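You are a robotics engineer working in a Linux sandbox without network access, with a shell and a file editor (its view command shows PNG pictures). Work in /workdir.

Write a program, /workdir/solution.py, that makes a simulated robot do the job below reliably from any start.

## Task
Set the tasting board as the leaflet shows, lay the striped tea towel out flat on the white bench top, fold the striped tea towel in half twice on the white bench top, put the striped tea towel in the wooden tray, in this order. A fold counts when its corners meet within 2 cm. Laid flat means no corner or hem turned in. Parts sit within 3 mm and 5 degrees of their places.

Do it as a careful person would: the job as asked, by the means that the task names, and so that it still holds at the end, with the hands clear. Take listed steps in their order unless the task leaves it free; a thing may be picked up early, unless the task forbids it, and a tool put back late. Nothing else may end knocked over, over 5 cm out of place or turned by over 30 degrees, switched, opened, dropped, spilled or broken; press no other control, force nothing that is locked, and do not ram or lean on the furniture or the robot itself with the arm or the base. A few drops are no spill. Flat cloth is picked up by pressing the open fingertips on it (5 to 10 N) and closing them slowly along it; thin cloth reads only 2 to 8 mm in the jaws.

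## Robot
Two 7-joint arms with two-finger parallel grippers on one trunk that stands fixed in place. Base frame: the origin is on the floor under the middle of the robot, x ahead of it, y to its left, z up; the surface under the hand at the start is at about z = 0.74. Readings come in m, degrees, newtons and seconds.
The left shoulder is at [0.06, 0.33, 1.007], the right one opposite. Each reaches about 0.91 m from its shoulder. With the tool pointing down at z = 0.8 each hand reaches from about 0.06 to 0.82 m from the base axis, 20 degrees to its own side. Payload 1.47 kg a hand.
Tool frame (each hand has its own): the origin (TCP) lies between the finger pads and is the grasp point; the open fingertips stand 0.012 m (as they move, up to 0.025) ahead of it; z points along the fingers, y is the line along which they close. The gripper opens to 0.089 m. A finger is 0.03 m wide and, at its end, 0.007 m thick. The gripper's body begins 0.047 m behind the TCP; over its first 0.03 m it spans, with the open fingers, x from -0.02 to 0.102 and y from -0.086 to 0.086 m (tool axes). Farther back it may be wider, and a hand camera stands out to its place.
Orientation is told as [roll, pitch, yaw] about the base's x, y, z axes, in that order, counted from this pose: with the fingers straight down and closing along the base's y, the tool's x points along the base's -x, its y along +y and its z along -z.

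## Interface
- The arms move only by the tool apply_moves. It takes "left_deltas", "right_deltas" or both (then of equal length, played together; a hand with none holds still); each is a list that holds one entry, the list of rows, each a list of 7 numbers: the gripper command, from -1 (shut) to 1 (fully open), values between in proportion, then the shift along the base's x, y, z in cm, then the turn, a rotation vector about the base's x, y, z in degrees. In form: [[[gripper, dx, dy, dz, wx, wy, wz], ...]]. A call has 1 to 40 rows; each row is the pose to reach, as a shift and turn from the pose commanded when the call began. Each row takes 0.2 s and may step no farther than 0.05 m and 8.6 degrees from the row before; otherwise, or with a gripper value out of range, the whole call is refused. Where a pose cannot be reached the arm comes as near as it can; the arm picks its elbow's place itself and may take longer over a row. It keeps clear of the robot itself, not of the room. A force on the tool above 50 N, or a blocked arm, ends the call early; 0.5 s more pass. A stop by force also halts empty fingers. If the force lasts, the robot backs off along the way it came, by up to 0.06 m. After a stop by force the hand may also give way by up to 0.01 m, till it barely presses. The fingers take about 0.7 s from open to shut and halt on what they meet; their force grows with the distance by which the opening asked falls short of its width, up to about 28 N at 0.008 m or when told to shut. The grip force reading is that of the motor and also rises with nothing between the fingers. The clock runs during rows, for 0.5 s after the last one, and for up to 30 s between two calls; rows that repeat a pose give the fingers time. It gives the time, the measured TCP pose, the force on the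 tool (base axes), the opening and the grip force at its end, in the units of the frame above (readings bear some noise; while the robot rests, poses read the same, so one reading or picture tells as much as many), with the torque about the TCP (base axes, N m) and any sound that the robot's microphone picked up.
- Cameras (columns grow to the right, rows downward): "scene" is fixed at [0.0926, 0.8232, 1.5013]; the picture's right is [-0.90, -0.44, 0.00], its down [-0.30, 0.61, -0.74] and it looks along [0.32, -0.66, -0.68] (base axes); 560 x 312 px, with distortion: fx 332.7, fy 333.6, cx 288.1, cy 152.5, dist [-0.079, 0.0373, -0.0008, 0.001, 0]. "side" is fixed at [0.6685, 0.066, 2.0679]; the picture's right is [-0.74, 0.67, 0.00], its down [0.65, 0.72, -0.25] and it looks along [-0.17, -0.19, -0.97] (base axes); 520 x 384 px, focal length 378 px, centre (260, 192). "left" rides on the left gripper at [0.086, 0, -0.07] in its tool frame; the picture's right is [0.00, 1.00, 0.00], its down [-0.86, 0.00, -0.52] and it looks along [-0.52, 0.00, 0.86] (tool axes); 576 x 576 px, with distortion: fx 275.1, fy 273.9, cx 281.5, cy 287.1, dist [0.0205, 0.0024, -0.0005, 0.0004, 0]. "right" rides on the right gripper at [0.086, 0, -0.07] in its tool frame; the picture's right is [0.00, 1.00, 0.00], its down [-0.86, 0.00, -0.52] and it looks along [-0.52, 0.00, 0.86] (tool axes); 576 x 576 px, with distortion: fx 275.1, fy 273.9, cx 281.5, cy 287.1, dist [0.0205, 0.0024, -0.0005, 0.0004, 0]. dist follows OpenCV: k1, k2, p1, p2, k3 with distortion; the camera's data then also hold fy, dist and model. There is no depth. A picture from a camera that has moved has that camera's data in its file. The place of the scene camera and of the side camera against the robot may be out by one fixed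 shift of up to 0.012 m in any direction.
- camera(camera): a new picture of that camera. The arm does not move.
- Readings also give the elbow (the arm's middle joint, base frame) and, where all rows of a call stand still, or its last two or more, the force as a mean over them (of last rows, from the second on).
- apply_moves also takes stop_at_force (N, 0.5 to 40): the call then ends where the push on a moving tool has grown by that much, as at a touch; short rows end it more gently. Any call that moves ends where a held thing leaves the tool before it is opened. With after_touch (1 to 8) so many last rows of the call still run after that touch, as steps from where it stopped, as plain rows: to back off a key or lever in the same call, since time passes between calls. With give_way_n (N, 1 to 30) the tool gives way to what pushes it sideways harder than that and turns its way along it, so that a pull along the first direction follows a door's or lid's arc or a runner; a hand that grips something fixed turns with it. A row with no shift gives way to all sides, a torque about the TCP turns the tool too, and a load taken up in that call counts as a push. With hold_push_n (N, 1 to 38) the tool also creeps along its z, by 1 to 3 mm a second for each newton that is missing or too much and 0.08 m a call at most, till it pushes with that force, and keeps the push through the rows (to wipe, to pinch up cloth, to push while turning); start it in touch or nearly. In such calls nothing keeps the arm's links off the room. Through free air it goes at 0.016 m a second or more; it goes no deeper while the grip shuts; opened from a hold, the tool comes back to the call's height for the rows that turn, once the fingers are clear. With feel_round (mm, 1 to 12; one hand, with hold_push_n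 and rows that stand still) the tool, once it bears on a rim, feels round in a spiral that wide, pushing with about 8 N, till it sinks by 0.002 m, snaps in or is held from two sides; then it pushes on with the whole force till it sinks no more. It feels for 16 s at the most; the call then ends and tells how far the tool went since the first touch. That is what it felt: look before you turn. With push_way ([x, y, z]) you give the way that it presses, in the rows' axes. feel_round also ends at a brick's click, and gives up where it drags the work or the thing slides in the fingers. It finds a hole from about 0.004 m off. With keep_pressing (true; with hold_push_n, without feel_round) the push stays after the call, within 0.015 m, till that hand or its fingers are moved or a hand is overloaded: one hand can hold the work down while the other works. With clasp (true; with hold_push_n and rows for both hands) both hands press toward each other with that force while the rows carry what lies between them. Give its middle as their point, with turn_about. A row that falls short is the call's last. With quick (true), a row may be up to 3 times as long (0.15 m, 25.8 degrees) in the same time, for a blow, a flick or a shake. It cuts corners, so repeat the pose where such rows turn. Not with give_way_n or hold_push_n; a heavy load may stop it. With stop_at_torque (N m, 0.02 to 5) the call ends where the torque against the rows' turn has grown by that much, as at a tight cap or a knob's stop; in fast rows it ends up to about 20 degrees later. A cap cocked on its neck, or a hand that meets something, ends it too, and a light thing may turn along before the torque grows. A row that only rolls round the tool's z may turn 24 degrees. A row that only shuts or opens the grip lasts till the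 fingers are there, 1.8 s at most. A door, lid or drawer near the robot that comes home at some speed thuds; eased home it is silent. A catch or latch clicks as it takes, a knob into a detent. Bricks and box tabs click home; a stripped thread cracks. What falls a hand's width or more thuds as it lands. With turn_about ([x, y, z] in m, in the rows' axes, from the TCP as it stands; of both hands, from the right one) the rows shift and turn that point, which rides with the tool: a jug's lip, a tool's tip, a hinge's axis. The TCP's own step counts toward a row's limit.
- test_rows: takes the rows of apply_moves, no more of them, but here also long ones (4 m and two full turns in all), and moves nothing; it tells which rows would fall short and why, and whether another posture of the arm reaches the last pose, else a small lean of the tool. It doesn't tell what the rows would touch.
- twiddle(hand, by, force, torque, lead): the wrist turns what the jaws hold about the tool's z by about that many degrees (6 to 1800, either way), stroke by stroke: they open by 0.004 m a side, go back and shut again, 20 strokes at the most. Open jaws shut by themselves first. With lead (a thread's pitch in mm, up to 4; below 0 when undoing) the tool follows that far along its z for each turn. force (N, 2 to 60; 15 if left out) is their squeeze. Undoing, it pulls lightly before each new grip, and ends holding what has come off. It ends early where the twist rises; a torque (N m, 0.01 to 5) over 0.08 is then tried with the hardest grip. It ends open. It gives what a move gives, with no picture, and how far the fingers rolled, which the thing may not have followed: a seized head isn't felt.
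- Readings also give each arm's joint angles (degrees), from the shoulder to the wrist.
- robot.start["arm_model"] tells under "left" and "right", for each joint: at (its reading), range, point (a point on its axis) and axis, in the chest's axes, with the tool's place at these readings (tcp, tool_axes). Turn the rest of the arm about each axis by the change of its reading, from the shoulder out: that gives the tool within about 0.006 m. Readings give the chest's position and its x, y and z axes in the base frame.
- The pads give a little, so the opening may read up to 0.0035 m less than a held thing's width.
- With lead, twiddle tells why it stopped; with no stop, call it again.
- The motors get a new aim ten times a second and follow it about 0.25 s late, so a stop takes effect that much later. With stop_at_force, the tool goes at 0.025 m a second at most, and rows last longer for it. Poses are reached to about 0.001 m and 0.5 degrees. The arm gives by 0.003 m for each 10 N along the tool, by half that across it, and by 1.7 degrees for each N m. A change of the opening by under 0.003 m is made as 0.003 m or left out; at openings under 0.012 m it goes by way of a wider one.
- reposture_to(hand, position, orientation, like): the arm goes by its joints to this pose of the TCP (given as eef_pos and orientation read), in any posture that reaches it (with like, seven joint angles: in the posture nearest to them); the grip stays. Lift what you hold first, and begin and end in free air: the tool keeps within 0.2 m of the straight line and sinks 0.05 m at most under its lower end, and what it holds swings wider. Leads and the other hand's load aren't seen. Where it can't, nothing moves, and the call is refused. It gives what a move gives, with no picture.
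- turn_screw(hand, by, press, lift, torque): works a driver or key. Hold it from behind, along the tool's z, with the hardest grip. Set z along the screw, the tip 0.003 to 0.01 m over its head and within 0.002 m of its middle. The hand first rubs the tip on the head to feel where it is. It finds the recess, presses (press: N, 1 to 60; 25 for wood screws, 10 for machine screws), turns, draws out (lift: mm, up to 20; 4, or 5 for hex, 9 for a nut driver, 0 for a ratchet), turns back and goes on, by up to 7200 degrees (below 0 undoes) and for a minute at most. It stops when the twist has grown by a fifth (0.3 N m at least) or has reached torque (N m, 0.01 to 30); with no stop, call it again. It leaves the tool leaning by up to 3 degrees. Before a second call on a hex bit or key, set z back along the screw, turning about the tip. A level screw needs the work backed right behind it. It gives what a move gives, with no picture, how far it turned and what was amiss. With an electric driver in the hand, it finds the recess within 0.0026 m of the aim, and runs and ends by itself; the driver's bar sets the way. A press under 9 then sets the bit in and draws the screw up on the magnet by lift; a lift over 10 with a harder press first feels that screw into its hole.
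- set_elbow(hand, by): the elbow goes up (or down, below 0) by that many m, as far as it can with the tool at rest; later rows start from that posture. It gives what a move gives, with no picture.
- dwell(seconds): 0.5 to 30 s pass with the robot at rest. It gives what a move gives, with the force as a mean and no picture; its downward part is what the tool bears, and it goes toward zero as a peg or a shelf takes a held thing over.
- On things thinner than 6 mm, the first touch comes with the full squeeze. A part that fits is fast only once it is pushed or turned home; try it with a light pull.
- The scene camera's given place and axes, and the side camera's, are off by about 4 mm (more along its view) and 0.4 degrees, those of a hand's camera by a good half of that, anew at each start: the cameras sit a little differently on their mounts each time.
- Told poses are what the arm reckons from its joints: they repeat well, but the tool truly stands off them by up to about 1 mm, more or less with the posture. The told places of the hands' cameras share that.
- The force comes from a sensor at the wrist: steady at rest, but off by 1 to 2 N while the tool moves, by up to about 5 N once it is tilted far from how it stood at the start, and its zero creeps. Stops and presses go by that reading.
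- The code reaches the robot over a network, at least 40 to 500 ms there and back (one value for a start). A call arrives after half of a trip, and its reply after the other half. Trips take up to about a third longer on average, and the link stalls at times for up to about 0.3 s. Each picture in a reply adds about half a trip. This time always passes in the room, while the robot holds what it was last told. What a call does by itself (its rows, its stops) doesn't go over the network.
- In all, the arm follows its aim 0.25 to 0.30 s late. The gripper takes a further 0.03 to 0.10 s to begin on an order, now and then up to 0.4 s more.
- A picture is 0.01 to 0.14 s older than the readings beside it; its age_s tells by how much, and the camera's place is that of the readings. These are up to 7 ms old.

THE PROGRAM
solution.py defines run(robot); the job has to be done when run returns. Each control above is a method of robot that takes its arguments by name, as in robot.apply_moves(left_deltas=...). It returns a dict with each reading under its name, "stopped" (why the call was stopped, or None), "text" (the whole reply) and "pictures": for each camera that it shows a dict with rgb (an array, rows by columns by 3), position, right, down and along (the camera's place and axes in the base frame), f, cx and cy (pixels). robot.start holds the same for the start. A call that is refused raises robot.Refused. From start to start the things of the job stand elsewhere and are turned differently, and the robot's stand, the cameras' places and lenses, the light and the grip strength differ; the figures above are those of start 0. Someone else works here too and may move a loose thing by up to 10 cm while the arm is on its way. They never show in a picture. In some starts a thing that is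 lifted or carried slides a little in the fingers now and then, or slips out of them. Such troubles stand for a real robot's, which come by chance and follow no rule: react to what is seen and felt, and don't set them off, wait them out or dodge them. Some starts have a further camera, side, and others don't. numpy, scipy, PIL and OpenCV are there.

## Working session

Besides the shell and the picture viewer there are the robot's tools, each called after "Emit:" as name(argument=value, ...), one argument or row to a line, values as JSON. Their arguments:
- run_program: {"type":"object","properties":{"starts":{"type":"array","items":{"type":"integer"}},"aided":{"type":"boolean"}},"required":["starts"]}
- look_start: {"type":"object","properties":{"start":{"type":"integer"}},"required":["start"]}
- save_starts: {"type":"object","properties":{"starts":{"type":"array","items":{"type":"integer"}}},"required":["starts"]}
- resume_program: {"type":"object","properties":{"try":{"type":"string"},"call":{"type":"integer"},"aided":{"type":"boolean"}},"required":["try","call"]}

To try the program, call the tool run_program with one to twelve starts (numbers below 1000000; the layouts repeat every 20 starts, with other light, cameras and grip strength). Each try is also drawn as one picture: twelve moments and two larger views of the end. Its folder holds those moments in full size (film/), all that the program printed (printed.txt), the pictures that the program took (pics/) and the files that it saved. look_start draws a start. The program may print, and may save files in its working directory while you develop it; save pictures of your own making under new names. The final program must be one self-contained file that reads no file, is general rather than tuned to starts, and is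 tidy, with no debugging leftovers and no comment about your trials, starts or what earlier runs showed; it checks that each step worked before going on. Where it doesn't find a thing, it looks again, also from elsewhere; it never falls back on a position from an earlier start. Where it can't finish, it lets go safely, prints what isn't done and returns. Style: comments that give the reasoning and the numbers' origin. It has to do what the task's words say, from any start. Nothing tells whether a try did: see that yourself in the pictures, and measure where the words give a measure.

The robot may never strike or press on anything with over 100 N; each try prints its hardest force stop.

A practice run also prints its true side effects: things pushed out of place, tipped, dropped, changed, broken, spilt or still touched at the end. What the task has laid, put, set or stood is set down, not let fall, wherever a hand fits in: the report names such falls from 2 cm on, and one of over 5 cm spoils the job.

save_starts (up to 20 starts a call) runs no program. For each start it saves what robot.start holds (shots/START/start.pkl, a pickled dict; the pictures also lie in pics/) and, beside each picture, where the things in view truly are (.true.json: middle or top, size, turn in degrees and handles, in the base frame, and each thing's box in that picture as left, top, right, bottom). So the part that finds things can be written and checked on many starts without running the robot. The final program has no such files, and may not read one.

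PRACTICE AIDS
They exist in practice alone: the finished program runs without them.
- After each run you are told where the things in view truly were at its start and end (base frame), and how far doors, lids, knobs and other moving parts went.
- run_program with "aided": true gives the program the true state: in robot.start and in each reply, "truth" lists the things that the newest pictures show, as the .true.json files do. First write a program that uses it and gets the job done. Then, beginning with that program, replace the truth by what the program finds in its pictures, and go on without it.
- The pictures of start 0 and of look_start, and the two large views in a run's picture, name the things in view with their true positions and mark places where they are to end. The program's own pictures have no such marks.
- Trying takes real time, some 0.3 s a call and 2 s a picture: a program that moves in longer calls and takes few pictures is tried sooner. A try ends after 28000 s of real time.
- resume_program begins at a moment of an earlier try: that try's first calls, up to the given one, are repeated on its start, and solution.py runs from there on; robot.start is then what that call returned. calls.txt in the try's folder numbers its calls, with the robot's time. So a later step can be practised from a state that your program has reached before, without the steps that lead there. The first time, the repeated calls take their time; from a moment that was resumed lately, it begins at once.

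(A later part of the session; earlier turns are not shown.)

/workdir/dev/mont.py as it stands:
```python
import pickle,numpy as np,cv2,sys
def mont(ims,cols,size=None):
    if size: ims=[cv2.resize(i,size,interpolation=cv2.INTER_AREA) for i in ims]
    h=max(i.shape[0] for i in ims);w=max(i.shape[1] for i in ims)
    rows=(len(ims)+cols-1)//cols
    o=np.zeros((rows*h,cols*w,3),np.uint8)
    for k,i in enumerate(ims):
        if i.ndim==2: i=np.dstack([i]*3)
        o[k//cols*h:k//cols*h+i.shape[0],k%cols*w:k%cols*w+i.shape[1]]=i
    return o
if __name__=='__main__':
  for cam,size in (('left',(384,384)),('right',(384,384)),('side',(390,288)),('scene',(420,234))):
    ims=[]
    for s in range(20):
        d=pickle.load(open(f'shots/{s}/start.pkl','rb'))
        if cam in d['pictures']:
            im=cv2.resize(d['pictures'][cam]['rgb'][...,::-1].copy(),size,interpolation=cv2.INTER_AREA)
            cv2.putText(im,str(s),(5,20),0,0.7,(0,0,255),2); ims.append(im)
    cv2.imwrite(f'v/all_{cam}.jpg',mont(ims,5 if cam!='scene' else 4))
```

View /workdir/v/all_left.jpg

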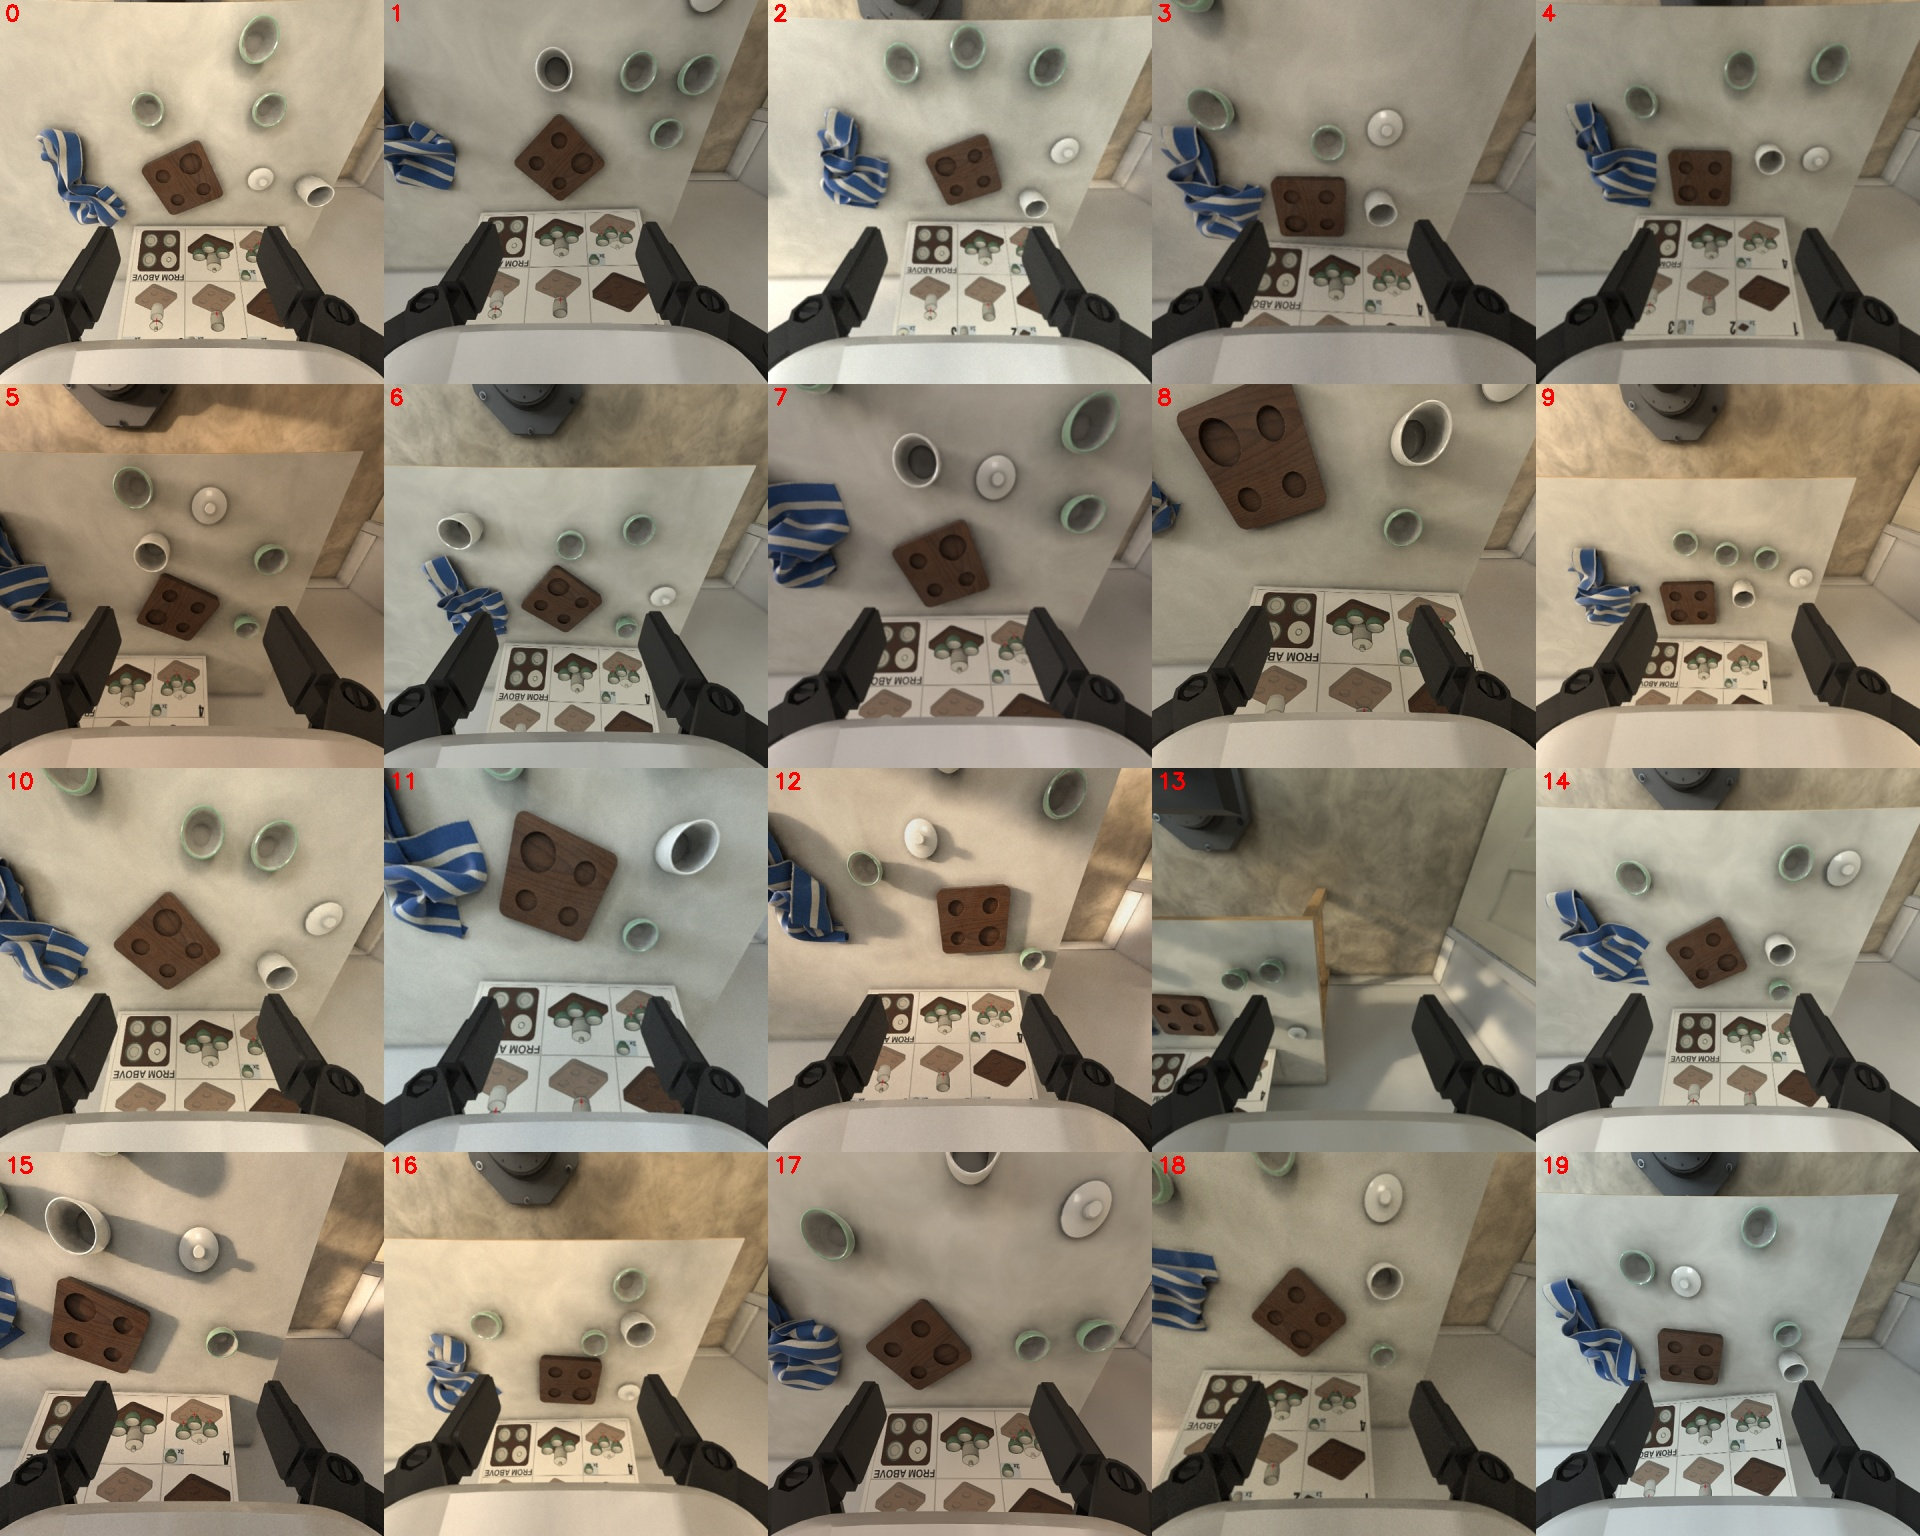

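View /workdir/v/all_scene.jpg

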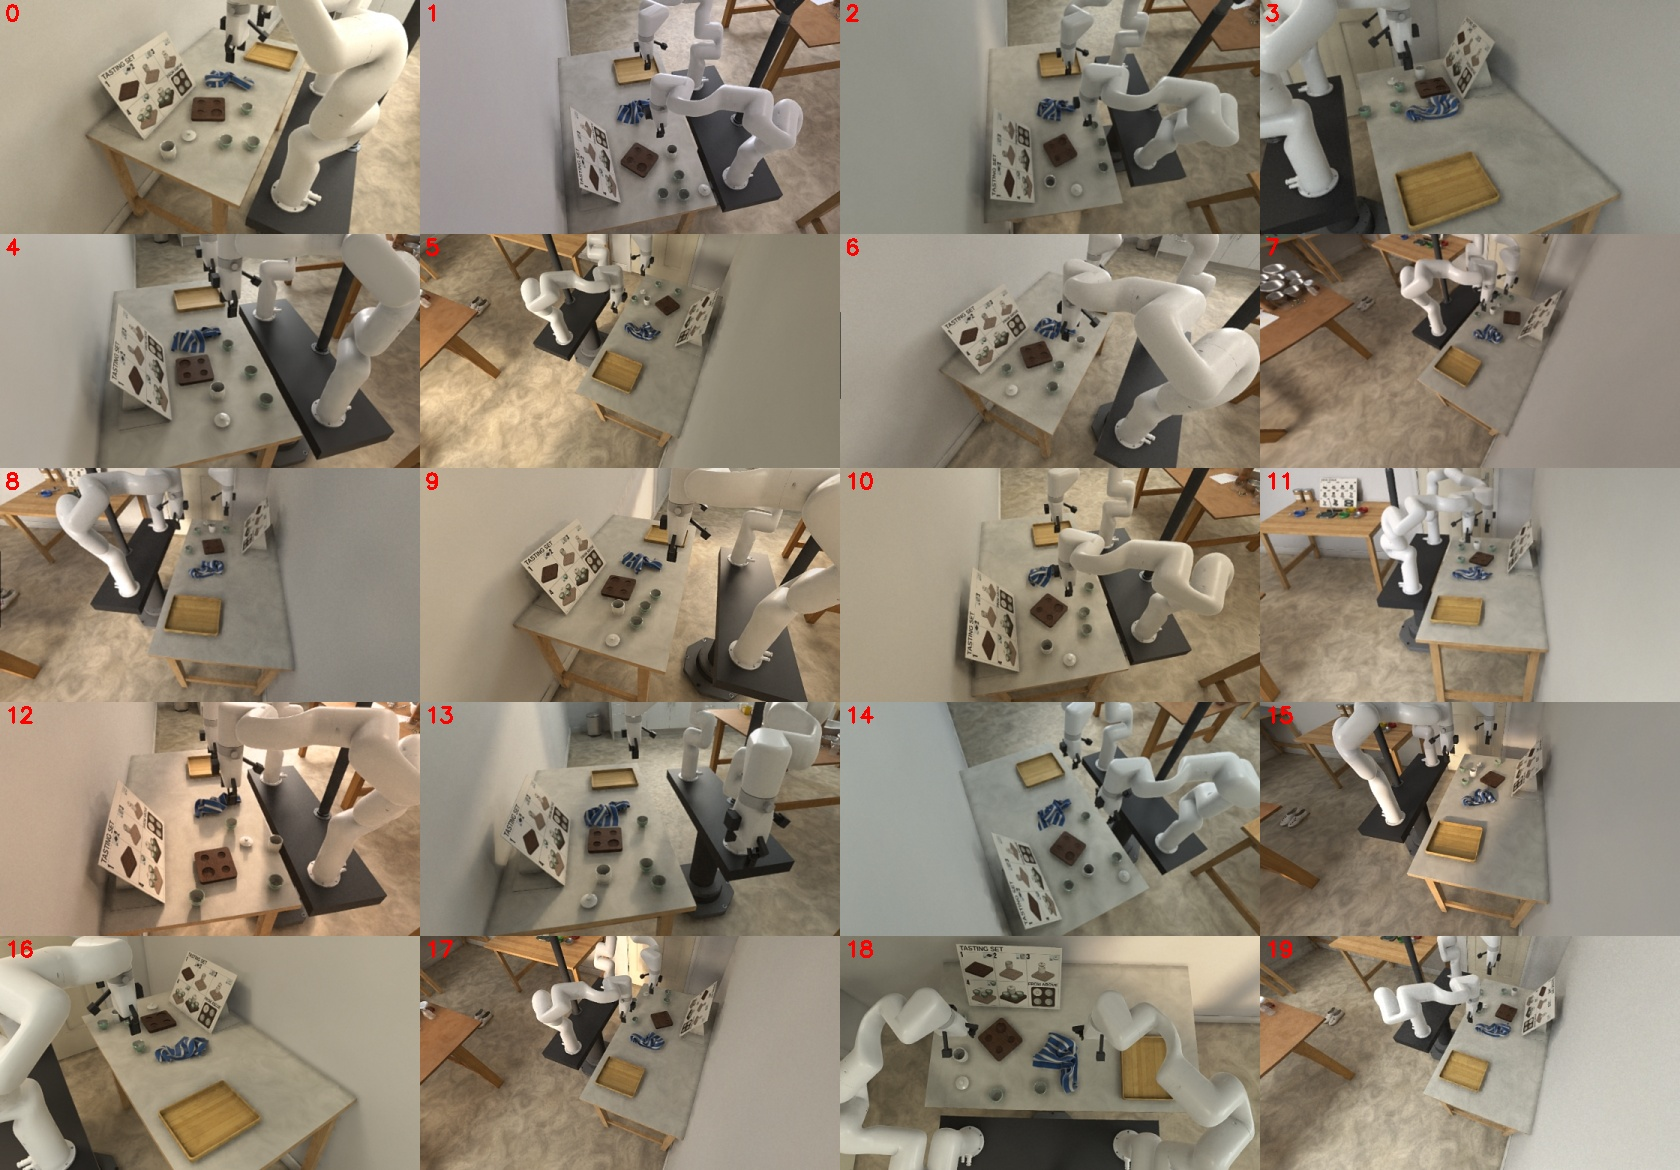

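View /workdir/v/all_right.jpg

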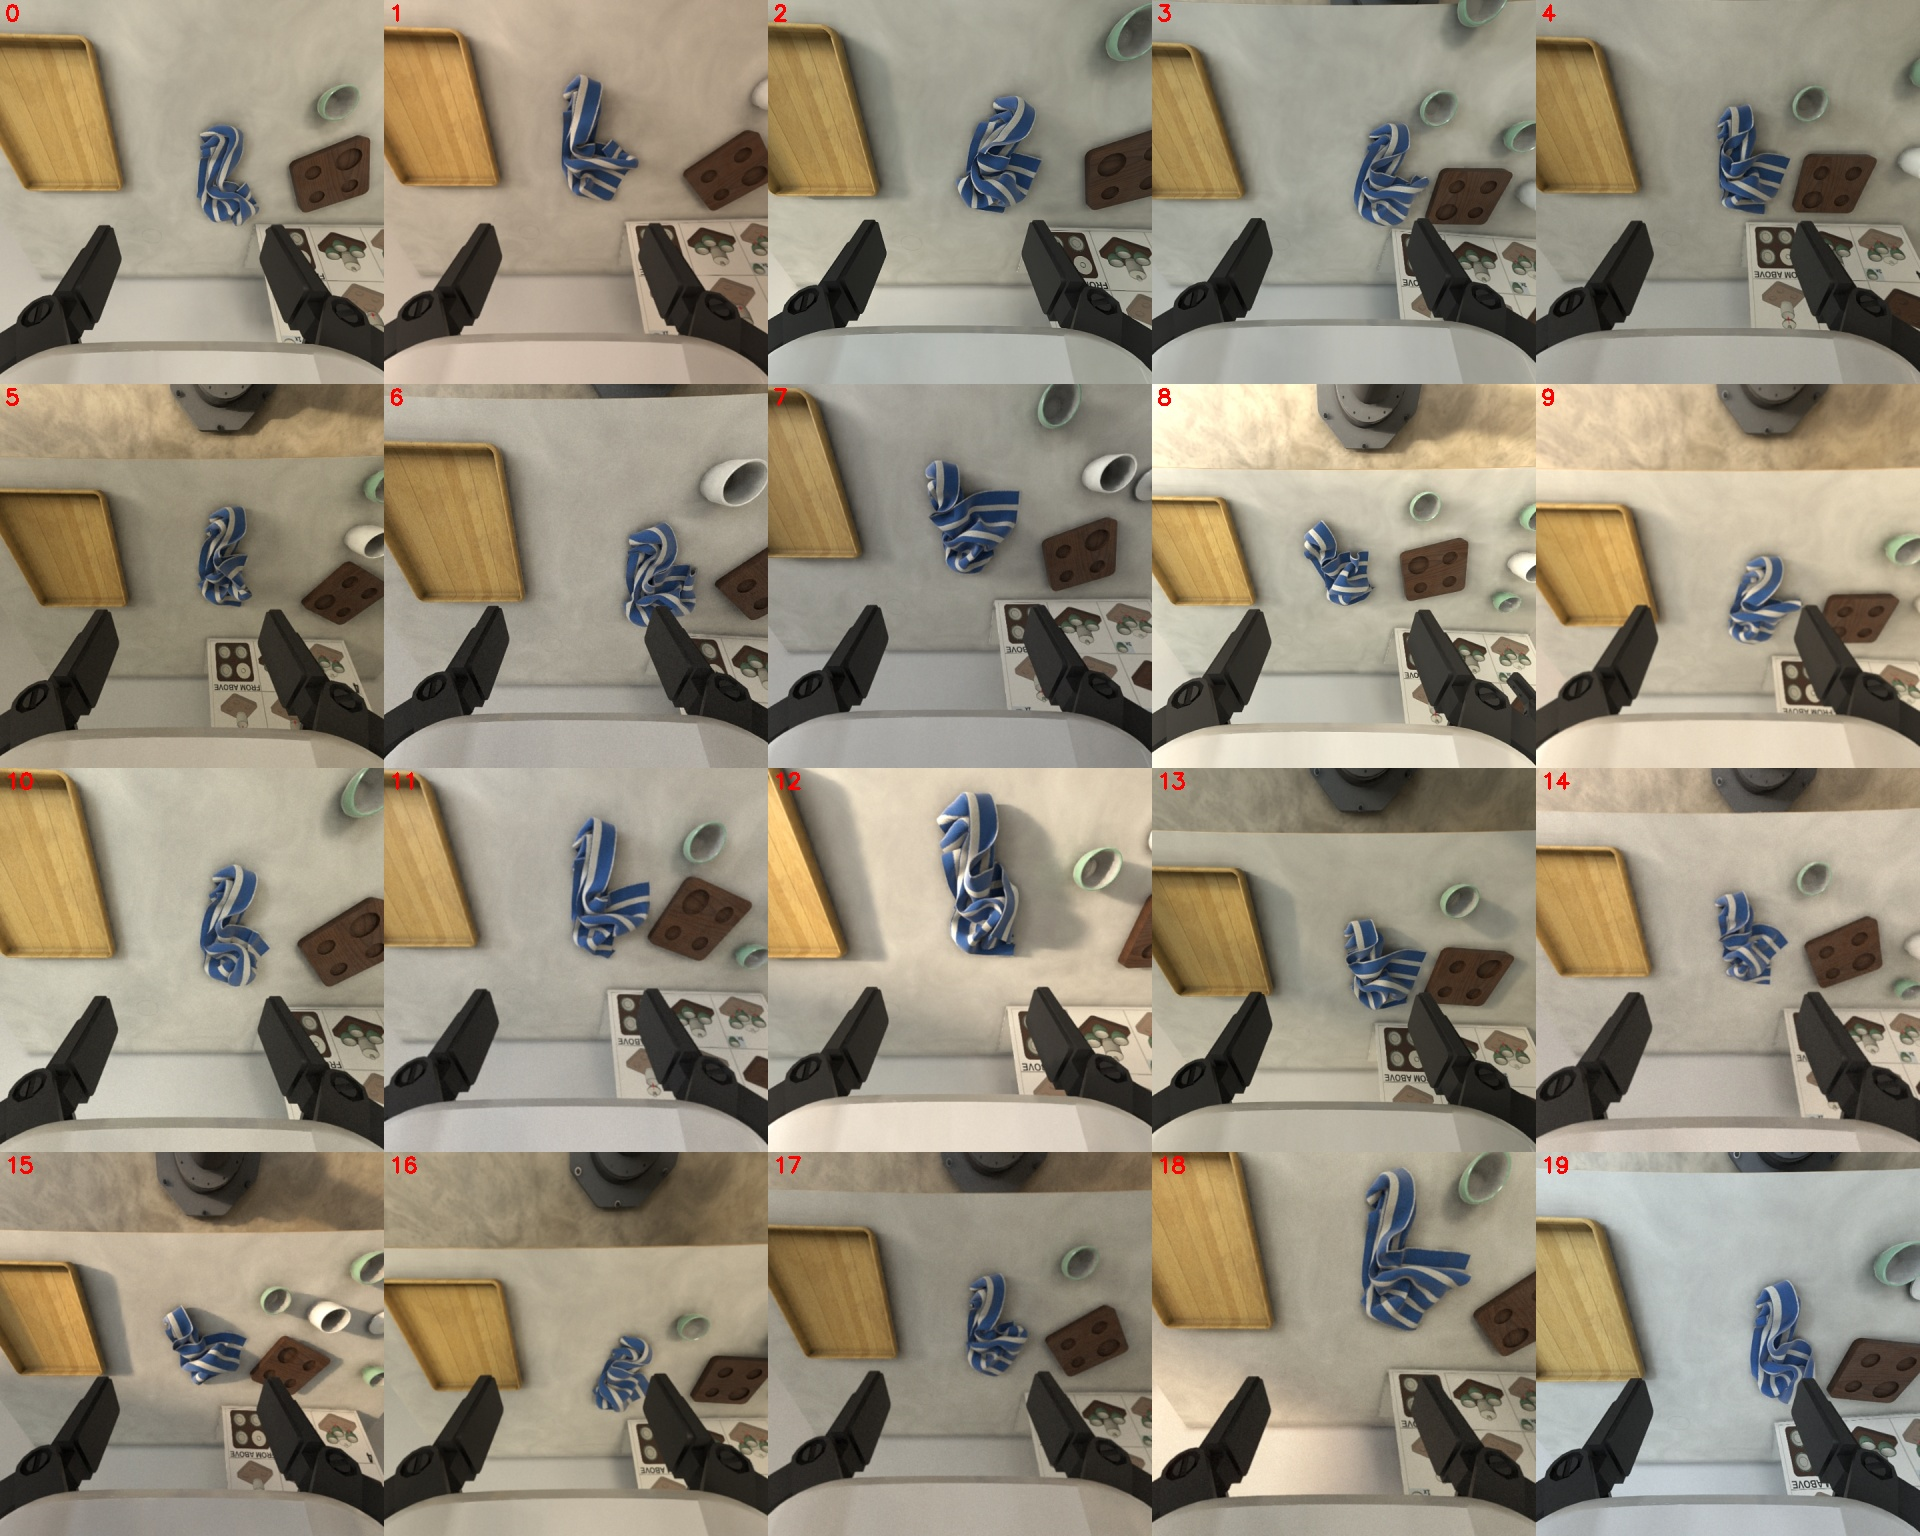

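```bash
cd /workdir; cat > dev/base0.py <<'E'
import time, pickle
import numpy as np, cv2
from scipy.spatial.transform import Rotation as Rot

DOWN = np.diag([-1.0, 1.0, -1.0])

def rpy(r=0,p=0,y=0):
    return Rot.from_euler('xyz',[r,p,y],degrees=True)

class Rig:
    def __init__(s, robot):
        s.robot=robot; s.last=robot.start
        s.grip={h: (1.0 if robot.start[h+'_finger_gap']>0.08 else (-1.0 if robot.start[h+'_finger_gap']<0.012 else robot.start[h+'_finger_gap']/0.0445-1)) for h in('left','right')}
        s.n=0
    def pos(s,h): return np.array(s.last[h+'_eef_pos'],float)
    def rot(s,h): return rpy(*s.last[h+'_orientation'])
    def force(s,h): return np.array(s.last[h+'_force'],float)
    def gap(s,h): return s.last[h+'_finger_gap']
    def move(s, step=0.04, astep=8.0, hold=0, **kw):
        """left=(pos,rot,grip) ..."""
        T={h:kw.pop(h) for h in('left','right') if h in kw}
        n=1; plan={}
        for h,t in T.items():
            p,r,g=(list(t)+[None,None])[:3]
            p=s.pos(h) if p is None else np.array(p,float)
            r=s.rot(h) if r is None else r
            g=s.grip[h] if g is None else g
            d=p-s.pos(h); w=(r*s.rot(h).inv()).as_rotvec(degrees=True)
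            n=max(n,int(np.ceil(np.linalg.norm(d)/step)),int(np.ceil(np.linalg.norm(w)/astep)))
            plan[h]=(d,w,g); s.grip[h]=g
        if n>40: n=40
        args={}
        for h,(d,w,g) in plan.items():
            rows=[[float(g)]+list(map(float,d*100*k/n))+list(map(float,w*k/n)) for k in range(1,n+1)]
            rows+= [rows[-1]]*min(hold,40-n)
            args[h+'_deltas']=[rows]
        s.last=s.robot.apply_moves(**args,**kw)
        return s.last
    def shot(s,cam,name=None):
        r=s.robot.camera(camera=cam)
        p=r['pictures'][cam]
        if name:
            cv2.imwrite(name+'.png',p['rgb'][...,::-1])
            pickle.dump({'pic':p,'truth':r.get('truth'),'r':{k:v for k,v in r.items() if k not in('pictures','truth')}},open(name+'.pkl','wb'))
        return p
E
cat dev/base0.py > solution.py; cat >> solution.py <<'E'

def run(robot):
    R=Rig(robot)
    t=time.time()
    print(robot.start.get('truth'))
    r=R.move(left=([0.42,0.14,1.0],rpy(0,-15,0)))
    print(time.time()-t, r['text'], list(r['pictures']), list(r))
    R.shot('left','leaf1'); print(time.time()-t)
    r=R.move(left=([0.53,0.14,1.0],rpy(0,-35,0)))
    R.shot('left','leaf2'); print(time.time()-t)
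    r=R.move(left=([0.50,0.14,1.0],rpy(0,-55,0)))
    R.shot('left','leaf3'); print(time.time()-t)
    r=R.move(left=([0.50,0.073,0.84],rpy(0,20,0)))
    R.shot('left','board')
    r=R.move(left=([0.514,0.37,0.86],rpy(0,0,0)))
    R.shot('left','cup')
    r=R.move(left=([0.496,0.254,0.82],rpy(0,0,0)))
    R.shot('left','lid')
    r=R.move(left=([0.343,0.229,0.82],rpy(0,0,0)))
    R.shot('left','bowl')
    r=R.move(left=([0.40,0.3,0.82],rpy(0,-30,0)))
    R.shot('left','side')
    print(r['text'])
    r=R.move(right=([0.5,-0.167,0.86],rpy(0,20,0)))
    R.shot('right','towel')
    print(time.time()-t)
    print(robot.test_rows(left_deltas=[[[1,0,0,10,0,0,0],[1,50,0,10,0,0,0]]]))
E
```

```text
(no output)
```

Emit:
run_program(
  starts=[0],
  aided=true,
)

```text
start 0: the program ran to its end; ended at 19 s after 19 calls; force stops 0; side effects: none; picture: runs/002_start0/film.png
truly, at the start (base frame, m): tasting board middle [0.501, 0.073, 0.749], turned 26.0 degrees; brewing cup middle [0.514, 0.37, 0.768], turned 99.0 degrees; china lid middle [0.496, 0.254, 0.754], turned 95.0 degrees; tasting bowl middle [0.343, 0.229, 0.759], turned -60.0 degrees; tasting bowl middle [0.247, 0.19, 0.759], turned -71.0 degrees; tasting bowl middle [0.342, 0.011, 0.759], turned 95.0 degrees; striped tea towel middle [0.503, -0.167, 0.758], its own corners [[0.417, -0.168, 0.741], [0.482, -0.193, 0.741], [0.578, -0.112, 0.741], [0.514, -0.115, 0.744]], 22% lying open; white bench top top [0.546, -0.16, 0.74], turned -90.0 degrees; towel tray top [0.386, -0.52, 0.745], turned -90.0 degrees; wooden tray middle [0.386, -0.52, 0.752], turned -90.0 degrees; leaflet middle [0.743, 0.142, 0.873], turned -90.0 degrees
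truly, at the end (base frame, m): tasting board middle [0.501, 0.073, 0.749], turned 26.0 degrees; brewing cup middle [0.514, 0.37, 0.768], turned 99.0 degrees; china lid middle [0.496, 0.254, 0.754], turned 95.0 degrees; tasting bowl middle [0.343, 0.229, 0.759], turned -60.0 degrees; tasting bowl middle [0.247, 0.19, 0.759], turned -71.0 degrees; tasting bowl middle [0.342, 0.011, 0.759], turned 95.0 degrees; striped tea towel middle [0.503, -0.167, 0.758], its own corners [[0.417, -0.168, 0.741], [0.482, -0.193, 0.741], [0.578, -0.112, 0.741], [0.514, -0.115, 0.744]], 22% lying open; white bench top top [0.546, -0.16, 0.74], turned -90.0 degrees; towel tray top [0.386, -0.52, 0.745], turned -90.0 degrees; leaflet middle [0.743, 0.142, 0.873], turned -90.0 degrees; wooden tray middle [0.386, -0.52, 0.752], turned -90.0 degrees
ght_joint angles: [74.2, -41.9, -42.1, 125.2, -26.7, 88.6, -139.1]
right_elbow: [0.0481, -0.4999, 1.2511]
left joints allow a turn about the tool's z of: [80.0, -360.0]
chest position: [-0.0002, -0.0002, 1.007]
chest axes: [[1.0, 0.0, 0.0], [0.0, 1.0, 0.0001], [0.0, -0.0001, 1.0]]
22.477730989456177
{'stopped': None, 'text': 'left hand would fall short: row 2 (row 2: joint 7 at its end (1 is at the shoulder); short by 0.009 m and 0.0 degrees; no clear posture reaches the last pose from here; it does with the tool turned by [0.0, -30.0, 0.0] degrees about the base axes)', 'left hand would fall short': 'row 2 (row 2: joint 7 at its end (1 is at the shoulder); short by 0.009 m and 0.0 degrees; no clear posture reaches the last pose from here; it does with the tool turned by [0.0, -30.0, 0.0] degrees about the base axes)', 'truth': [{'name': 'tasting board', 'centre': [0.501, 0.073, 0.749], 'size': [0.15, 0.148, 0.018], 'yaw': 26.0, 'tilt': 0, 'foot_top_z':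 [0.74, 0.758]}, {'name': 'brewing cup', 'centre': [0.514, 0.37, 0.768], 'size': [0.057, 0.057, 0.056], 'yaw': 99.0, 'tilt': 0, 'foot_top_z': [0.74, 0.796]}, {'name': 'china lid', 'centre': [0.496, 0.254, 0.754], 'size': [0.058, 0.058, 0.029], 'yaw': 95.0, 'tilt': 0, 'foot_top_z': [0.74, 0.769]}, {'name': 'tasting bowl', 'centre': [0.343, 0.229, 0.759], 'size': [0.056, 0.055, 0.038], 'yaw': -60.0, 'tilt': 0, 'foot_top_z': [0.74, 0.778]}, {'name': 'tasting bowl', 'centre': [0.247, 0.19, 0.759], 'size': [0.056, 0.055, 0.038], 'yaw': -71.0, 'tilt': 0, 'foot_top_z': [0.74, 0.778]}, {'name': 'tasting bowl', 'centre': [0.342, 0.011, 0.759], 'size': [0.056, 0.055, 0.038], 'yaw': 95.0, 'tilt': 0, 'foot_top_z': [0.74, 0.778]}, {'name': 'striped tea towel', 'centre': [0.503, -0.167, 0.758], 'corners': [[0.617, -0.179, 0.767], [0.583, -0.075, 0.763], [0.385, -0.156, 0.753], [0.397, -0.228, 0.749]], 'top_z': 0.793, 'own_corners': [[0.417, -0.168, 0.741], [0.482, -0.193, 0.741], [0.578, -0.112, 0.741], [0.514, -0.115, 0.744]], 'lies_open': 0.22}, {'name': 'white bench top', 'top': [0.546, -0.16, 0.74], 'size': [1.18, 0.68], 'yaw': -90.0}, {'name': 'towel tray', 'top': [0.386, -0.52, 0.745], 'size': [0.213, 0.268], 'yaw': -90.0}, {'name': 'leaflet', 'centre': [0.743, 0.142, 0.873], 'size': [0.42, 0.193, 0.265], 'yaw': -90.0, 'tilt': 0, 'foot_top_z': [0.74, 1.005]}, {'name': 'wooden tray', 'centre': [0.386, -0.52, 0.752], 'size': [0.225, 0.28, 0.025], 'yaw': -90.0, 'tilt': 0, 'foot_top_z': [0.74, 0.765]}], 'pictures': {}}
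```

```bash
cd /workdir; ls -R runs/002_start0; cat runs/002_start0/calls.txt; head -c 4500 runs/002_start0/printed.txt | tail -c 2500; cd runs/002_start0; python3 -c "
import cv2,sys,glob
sys.path.insert(0,'/workdir/dev')
from mont import mont
import os
f=lambda n:cv2.imread(glob.glob('**/'+n+'.png',recursive=True)[0])
cv2.imwrite('/workdir/v/a.png',mont([cv2.resize(cv2.rotate(f(n),cv2.ROTATE_180),None,fx=1.7,fy=1.7,interpolation=cv2.INTER_CUBIC) for n in ['leaf2','leaf3']],2))
cv2.imwrite('/workdir/v/b.png',mont([f(n) for n in ['board','cup','lid','bowl','side','towel']],3))
"
```

```text
runs/002_start0:
board.pkl
board.png
bowl.pkl
bowl.png
calls.txt
cup.pkl
cup.png
film
film.png
leaf1.pkl
leaf1.png
leaf2.pkl
leaf2.png
leaf3.pkl
leaf3.png
lid.pkl
lid.png
pics
printed.txt
side.pkl
side.png
solution.py
towel.pkl
towel.png

runs/002_start0/film:
00_0s.png
01_0s.png
02_8s.png
03_8s.png
04_8s.png
05_8s.png
06_14s.png
07_14s.png
08_14s.png
09_14s.png
10_19s.png
11_19s.png

runs/002_start0/pics:
000_left.json
000_left.png
000_right.json
000_right.png
000_scene.json
000_scene.png
000_side.json
000_side.png
002_left.json
002_left.png
004_left.json
004_left.png
006_left.json
006_left.png
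009_left.json
009_left.png
011_left.json
011_left.png
013_left.json
013_left.png
016_left.json
016_left.png
018_left.json
018_left.png
020_right.json
020_right.png
1 1.3 s apply_moves
2 1.4 s camera
3 2.8 s apply_moves
4 3.0 s camera
5 4.5 s apply_moves
6 4.7 s camera
7 7.6 s apply_moves
8 7.8 s camera
9 10.5 s apply_moves
10 10.7 s camera
11 12.4 s apply_moves
12 12.6 s camera
13 14.4 s apply_moves
14 14.5 s camera
15 16.1 s apply_moves
16 16.3 s camera
17 18.5 s apply_moves
18 18.7 s camera
19 19.0 s test_rows
 1.0652]
right_orientation: [0.0, 0.0, 0.0]
right_force: [0.0, 0.0, -0.2]
right_ft_torque: [-0.01, -0.02, 0.01]
right_finger_gap: 0.0889
right_gripper_force: 0.1
right_joint angles: [74.2, -41.9, -42.2, 125.2, -26.7, 88.6, -139.1]
right_elbow: [0.048, -0.5, 1.2512]
left joints allow a turn about the tool's z of: [40.0, -360.0]
chest position: [-0.0003, -0.0001, 1.007]
chest axes: [[1.0, 0.0, 0.0001], [0.0, 1.0, 0.0], [-0.0001, 0.0, 1.0]] [] ['stopped', 'text', 'clock', 'left_eef_pos', 'left_orientation', 'left_force', 'left_ft_torque', 'left_finger_gap', 'left_gripper_force', 'left_joint angles', 'left_elbow', 'right_eef_pos', 'right_orientation', 'right_force', 'right_ft_torque', 'right_finger_gap', 'right_gripper_force', 'right_joint angles', 'right_elbow', "left joints allow a turn about the tool's z of", 'chest position', 'chest axes', 'truth', 'pictures']
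2.322446346282959
4.683006763458252
6.750783681869507
clock: 16.1
left_eef_pos: [0.4008, 0.2995, 0.821]
left_orientation: [-0.4, -29.8, 0.0]
left_force: [-0.1, -0.1, 0.4]
left_ft_torque: [0.02, 0.01, -0.01]
left_finger_gap: 0.0889
left_gripper_force: 0.0
left_joint angles: [-4.0, -13.8, 13.5, 177.0, 6.2, -13.1, -176.5]
left_elbow: [0.0412, 0.316, 1.3039]
right_eef_pos: [0.3888, -0.2513, 1.0651]
right_orientation: [0.0, 0.0, 0.0]
right_force: [0.3, 0.1, -0.3]
right_ft_torque: [-0.02, 0.03, -0.01]
right_finger_gap: 0.0889
right_gripper_force: 0.0
right_joint angles: [74.2, -41.9, -42.1, 125.2, -26.7, 88.6, -139.1]
right_elbow: [0.0481, -0.4999, 1.2511]
left joints allow a turn about the tool's z of: [80.0, -360.0]
chest position: [-0.0002, -0.0002, 1.007]
chest axes: [[1.0, 0.0, 0.0], [0.0, 1.0, 0.0001], [0.0, -0.0001, 1.0]]
22.477730989456177
{'stopped': None, 'text': 'left hand would fall short: row 2 (row 2: joint 7 at its end (1 is at the shoulder); short by 0.009 m and 0.0 degrees; no clear posture reaches the last pose from here; it does with the tool turned by [0.0, -30.0, 0.0] degrees about the base axes)', 'left hand would fall short': 'row 2 (row 2: joint 7 at its end (1 is at the shoulder); short by 0.009 m and 0.0 degrees; no clear posture reaches the last pose from here; it does with the tool turned by [0.0, -30.0, 0.0] degrees about the base axes)', 'truth': [{'name': 'tasting board', 'centre': [0.501, 0.073, 0.749], 'size': [0.15, 0.148, 0.018], 'yaw': 26.0, 'tilt': 0, 'foot_top_z': [0.74, 0.758]}, {'name': 'brewing cup', 'centre': [0.514, 0.37, 0.768], 'size': [0.057, 0.057, 0.056], 'ya
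```

View /workdir/v/a.png

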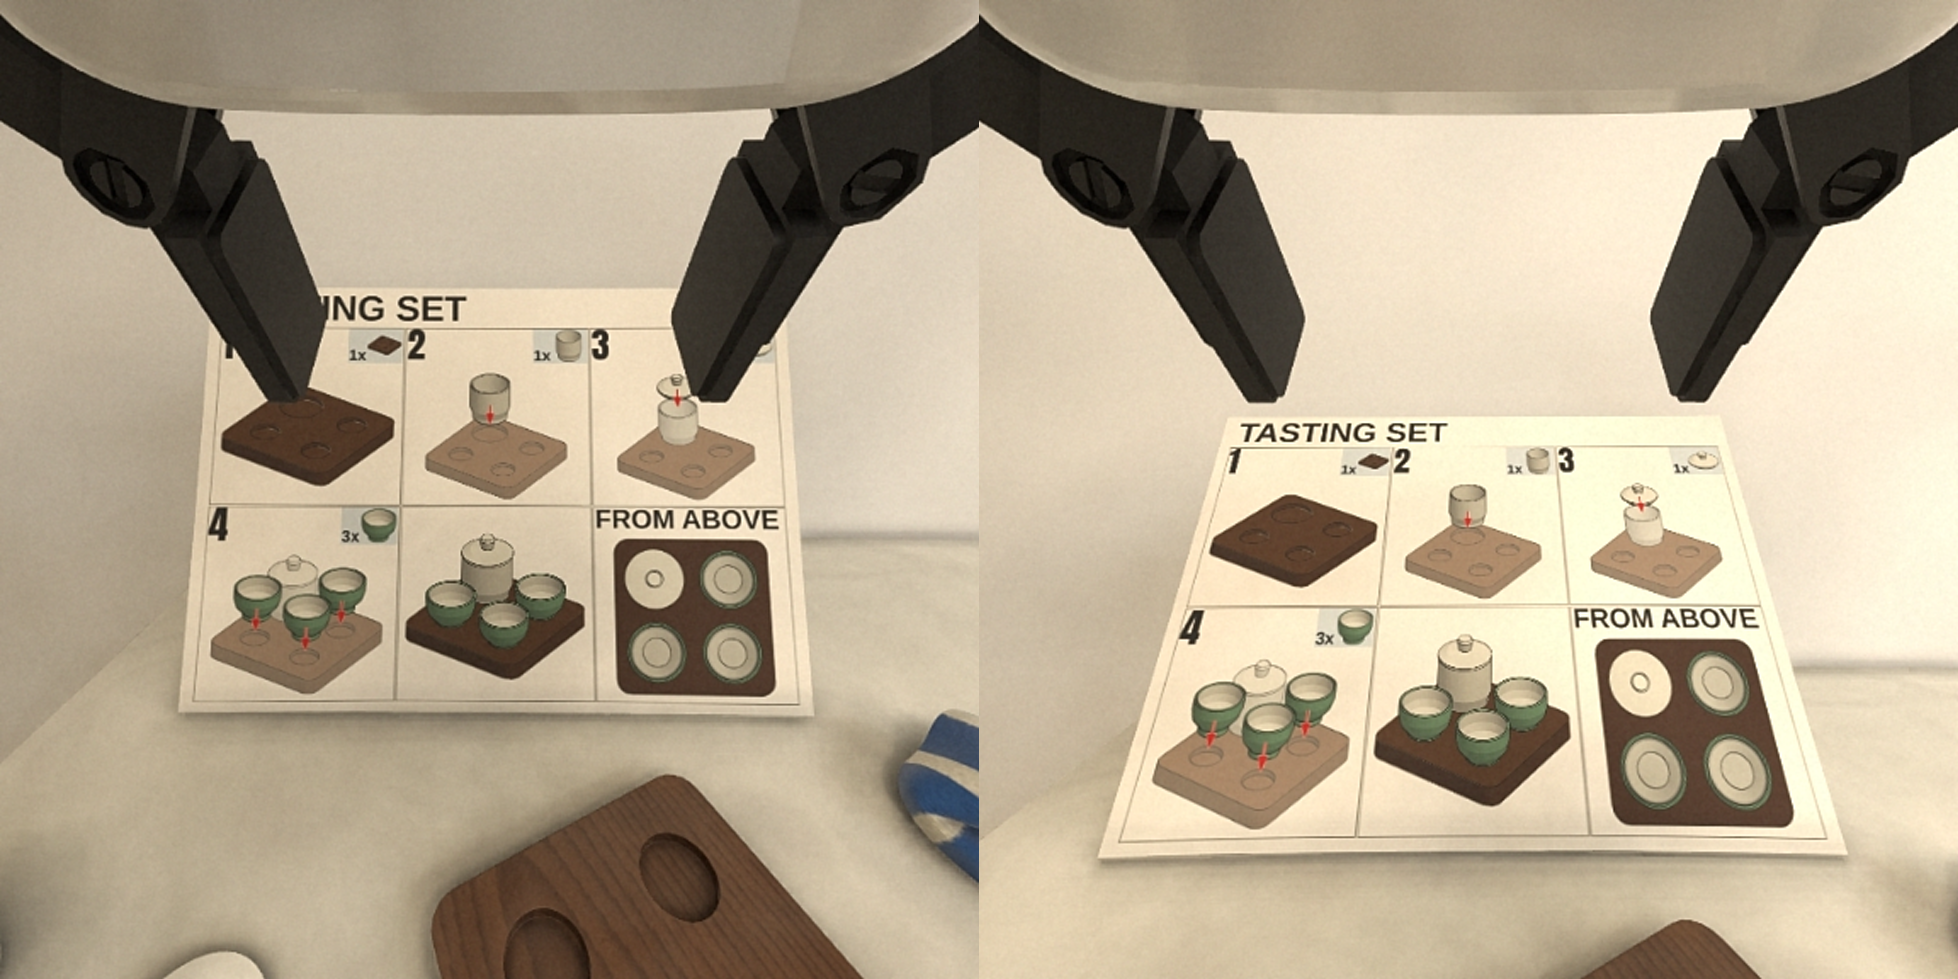

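View /workdir/v/b.png

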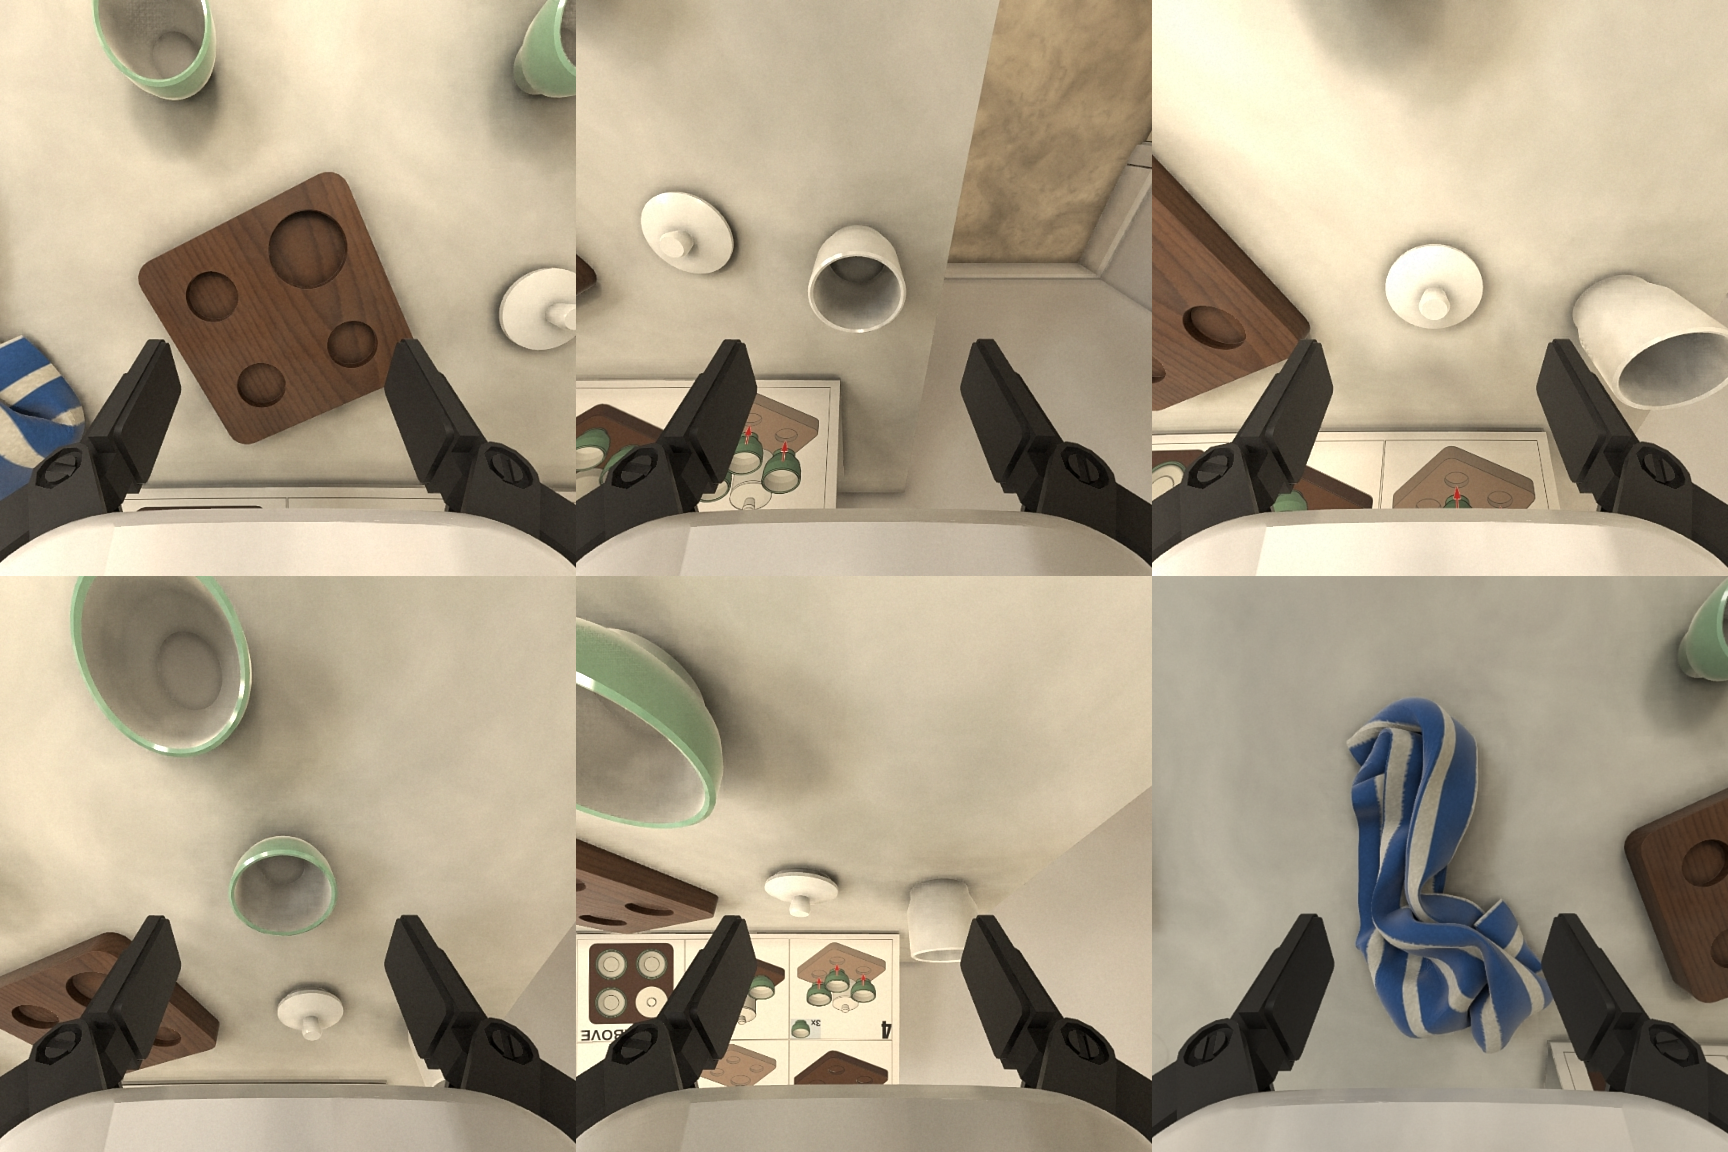

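```bash
cd /workdir; cat >> dev/base0.py <<'E'

def towel_truth(r):
    for t in r.get('truth') or []:
        if t['name']=='striped tea towel': return t
def show(R,tag,h='right'):
    r=R.last; t=towel_truth(r)
    print(f"[{r['clock']:.1f}s real {time.time()-T0:.0f}] {tag}: stopped={r['stopped']} pos={r[h+'_eef_pos']} ori={r[h+'_orientation']} F={r[h+'_force']} gap={r[h+'_finger_gap']} gf={r[h+'_gripper_force']} J={r[h+'_joint angles']}")
    if t: print('      corners',t['own_corners'],'open',t['lies_open'],'top',t['top_z'])
T0=time.time()
def rows(R,**kw):
    R.last=R.robot.apply_moves(**kw); return R.last
E
cat dev/base0.py > solution.py; cat >> solution.py <<'E'

def run(robot):
    R=Rig(robot)
    R.move(right=([0.42,-0.185,0.82],rpy(0,0,0),0.6)); show(R,'above')
    R.move(right=([0.42,-0.185,0.745],rpy(0,0,0),0.6),stop_at_force=6); show(R,'touch')
    R.shot('right','touch')
    rows(R,right_deltas=[[[g,0,0,0,0,0,0] for g in list(np.linspace(0.5,-1,10))+[-1,-1]]],hold_push_n=7); R.grip['right']=-1; show(R,'closed'); print(R.last['text'][:300])
    R.shot('right','closed')
    R.move(right=([0.45,-0.185,0.95],rpy(0,0,0),-1)); show(R,'lift')
    R.move(right=([0.45,-0.185,1.2],rpy(0,0,0),-1),left=([0.45,0.2,1.06],),hold=5); show(R,'lift')
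    R.shot('right','hang_r')
    R.move(left=([0.45,0.12,0.95],rpy(-60,0,0)*rpy(0,0,-90))); show(R,'left',"left")
    R.shot('left','hang_l')
    R.shot('scene','hang_s')
    R.shot('side','hang_t')
E
```

```text
(no output)
```

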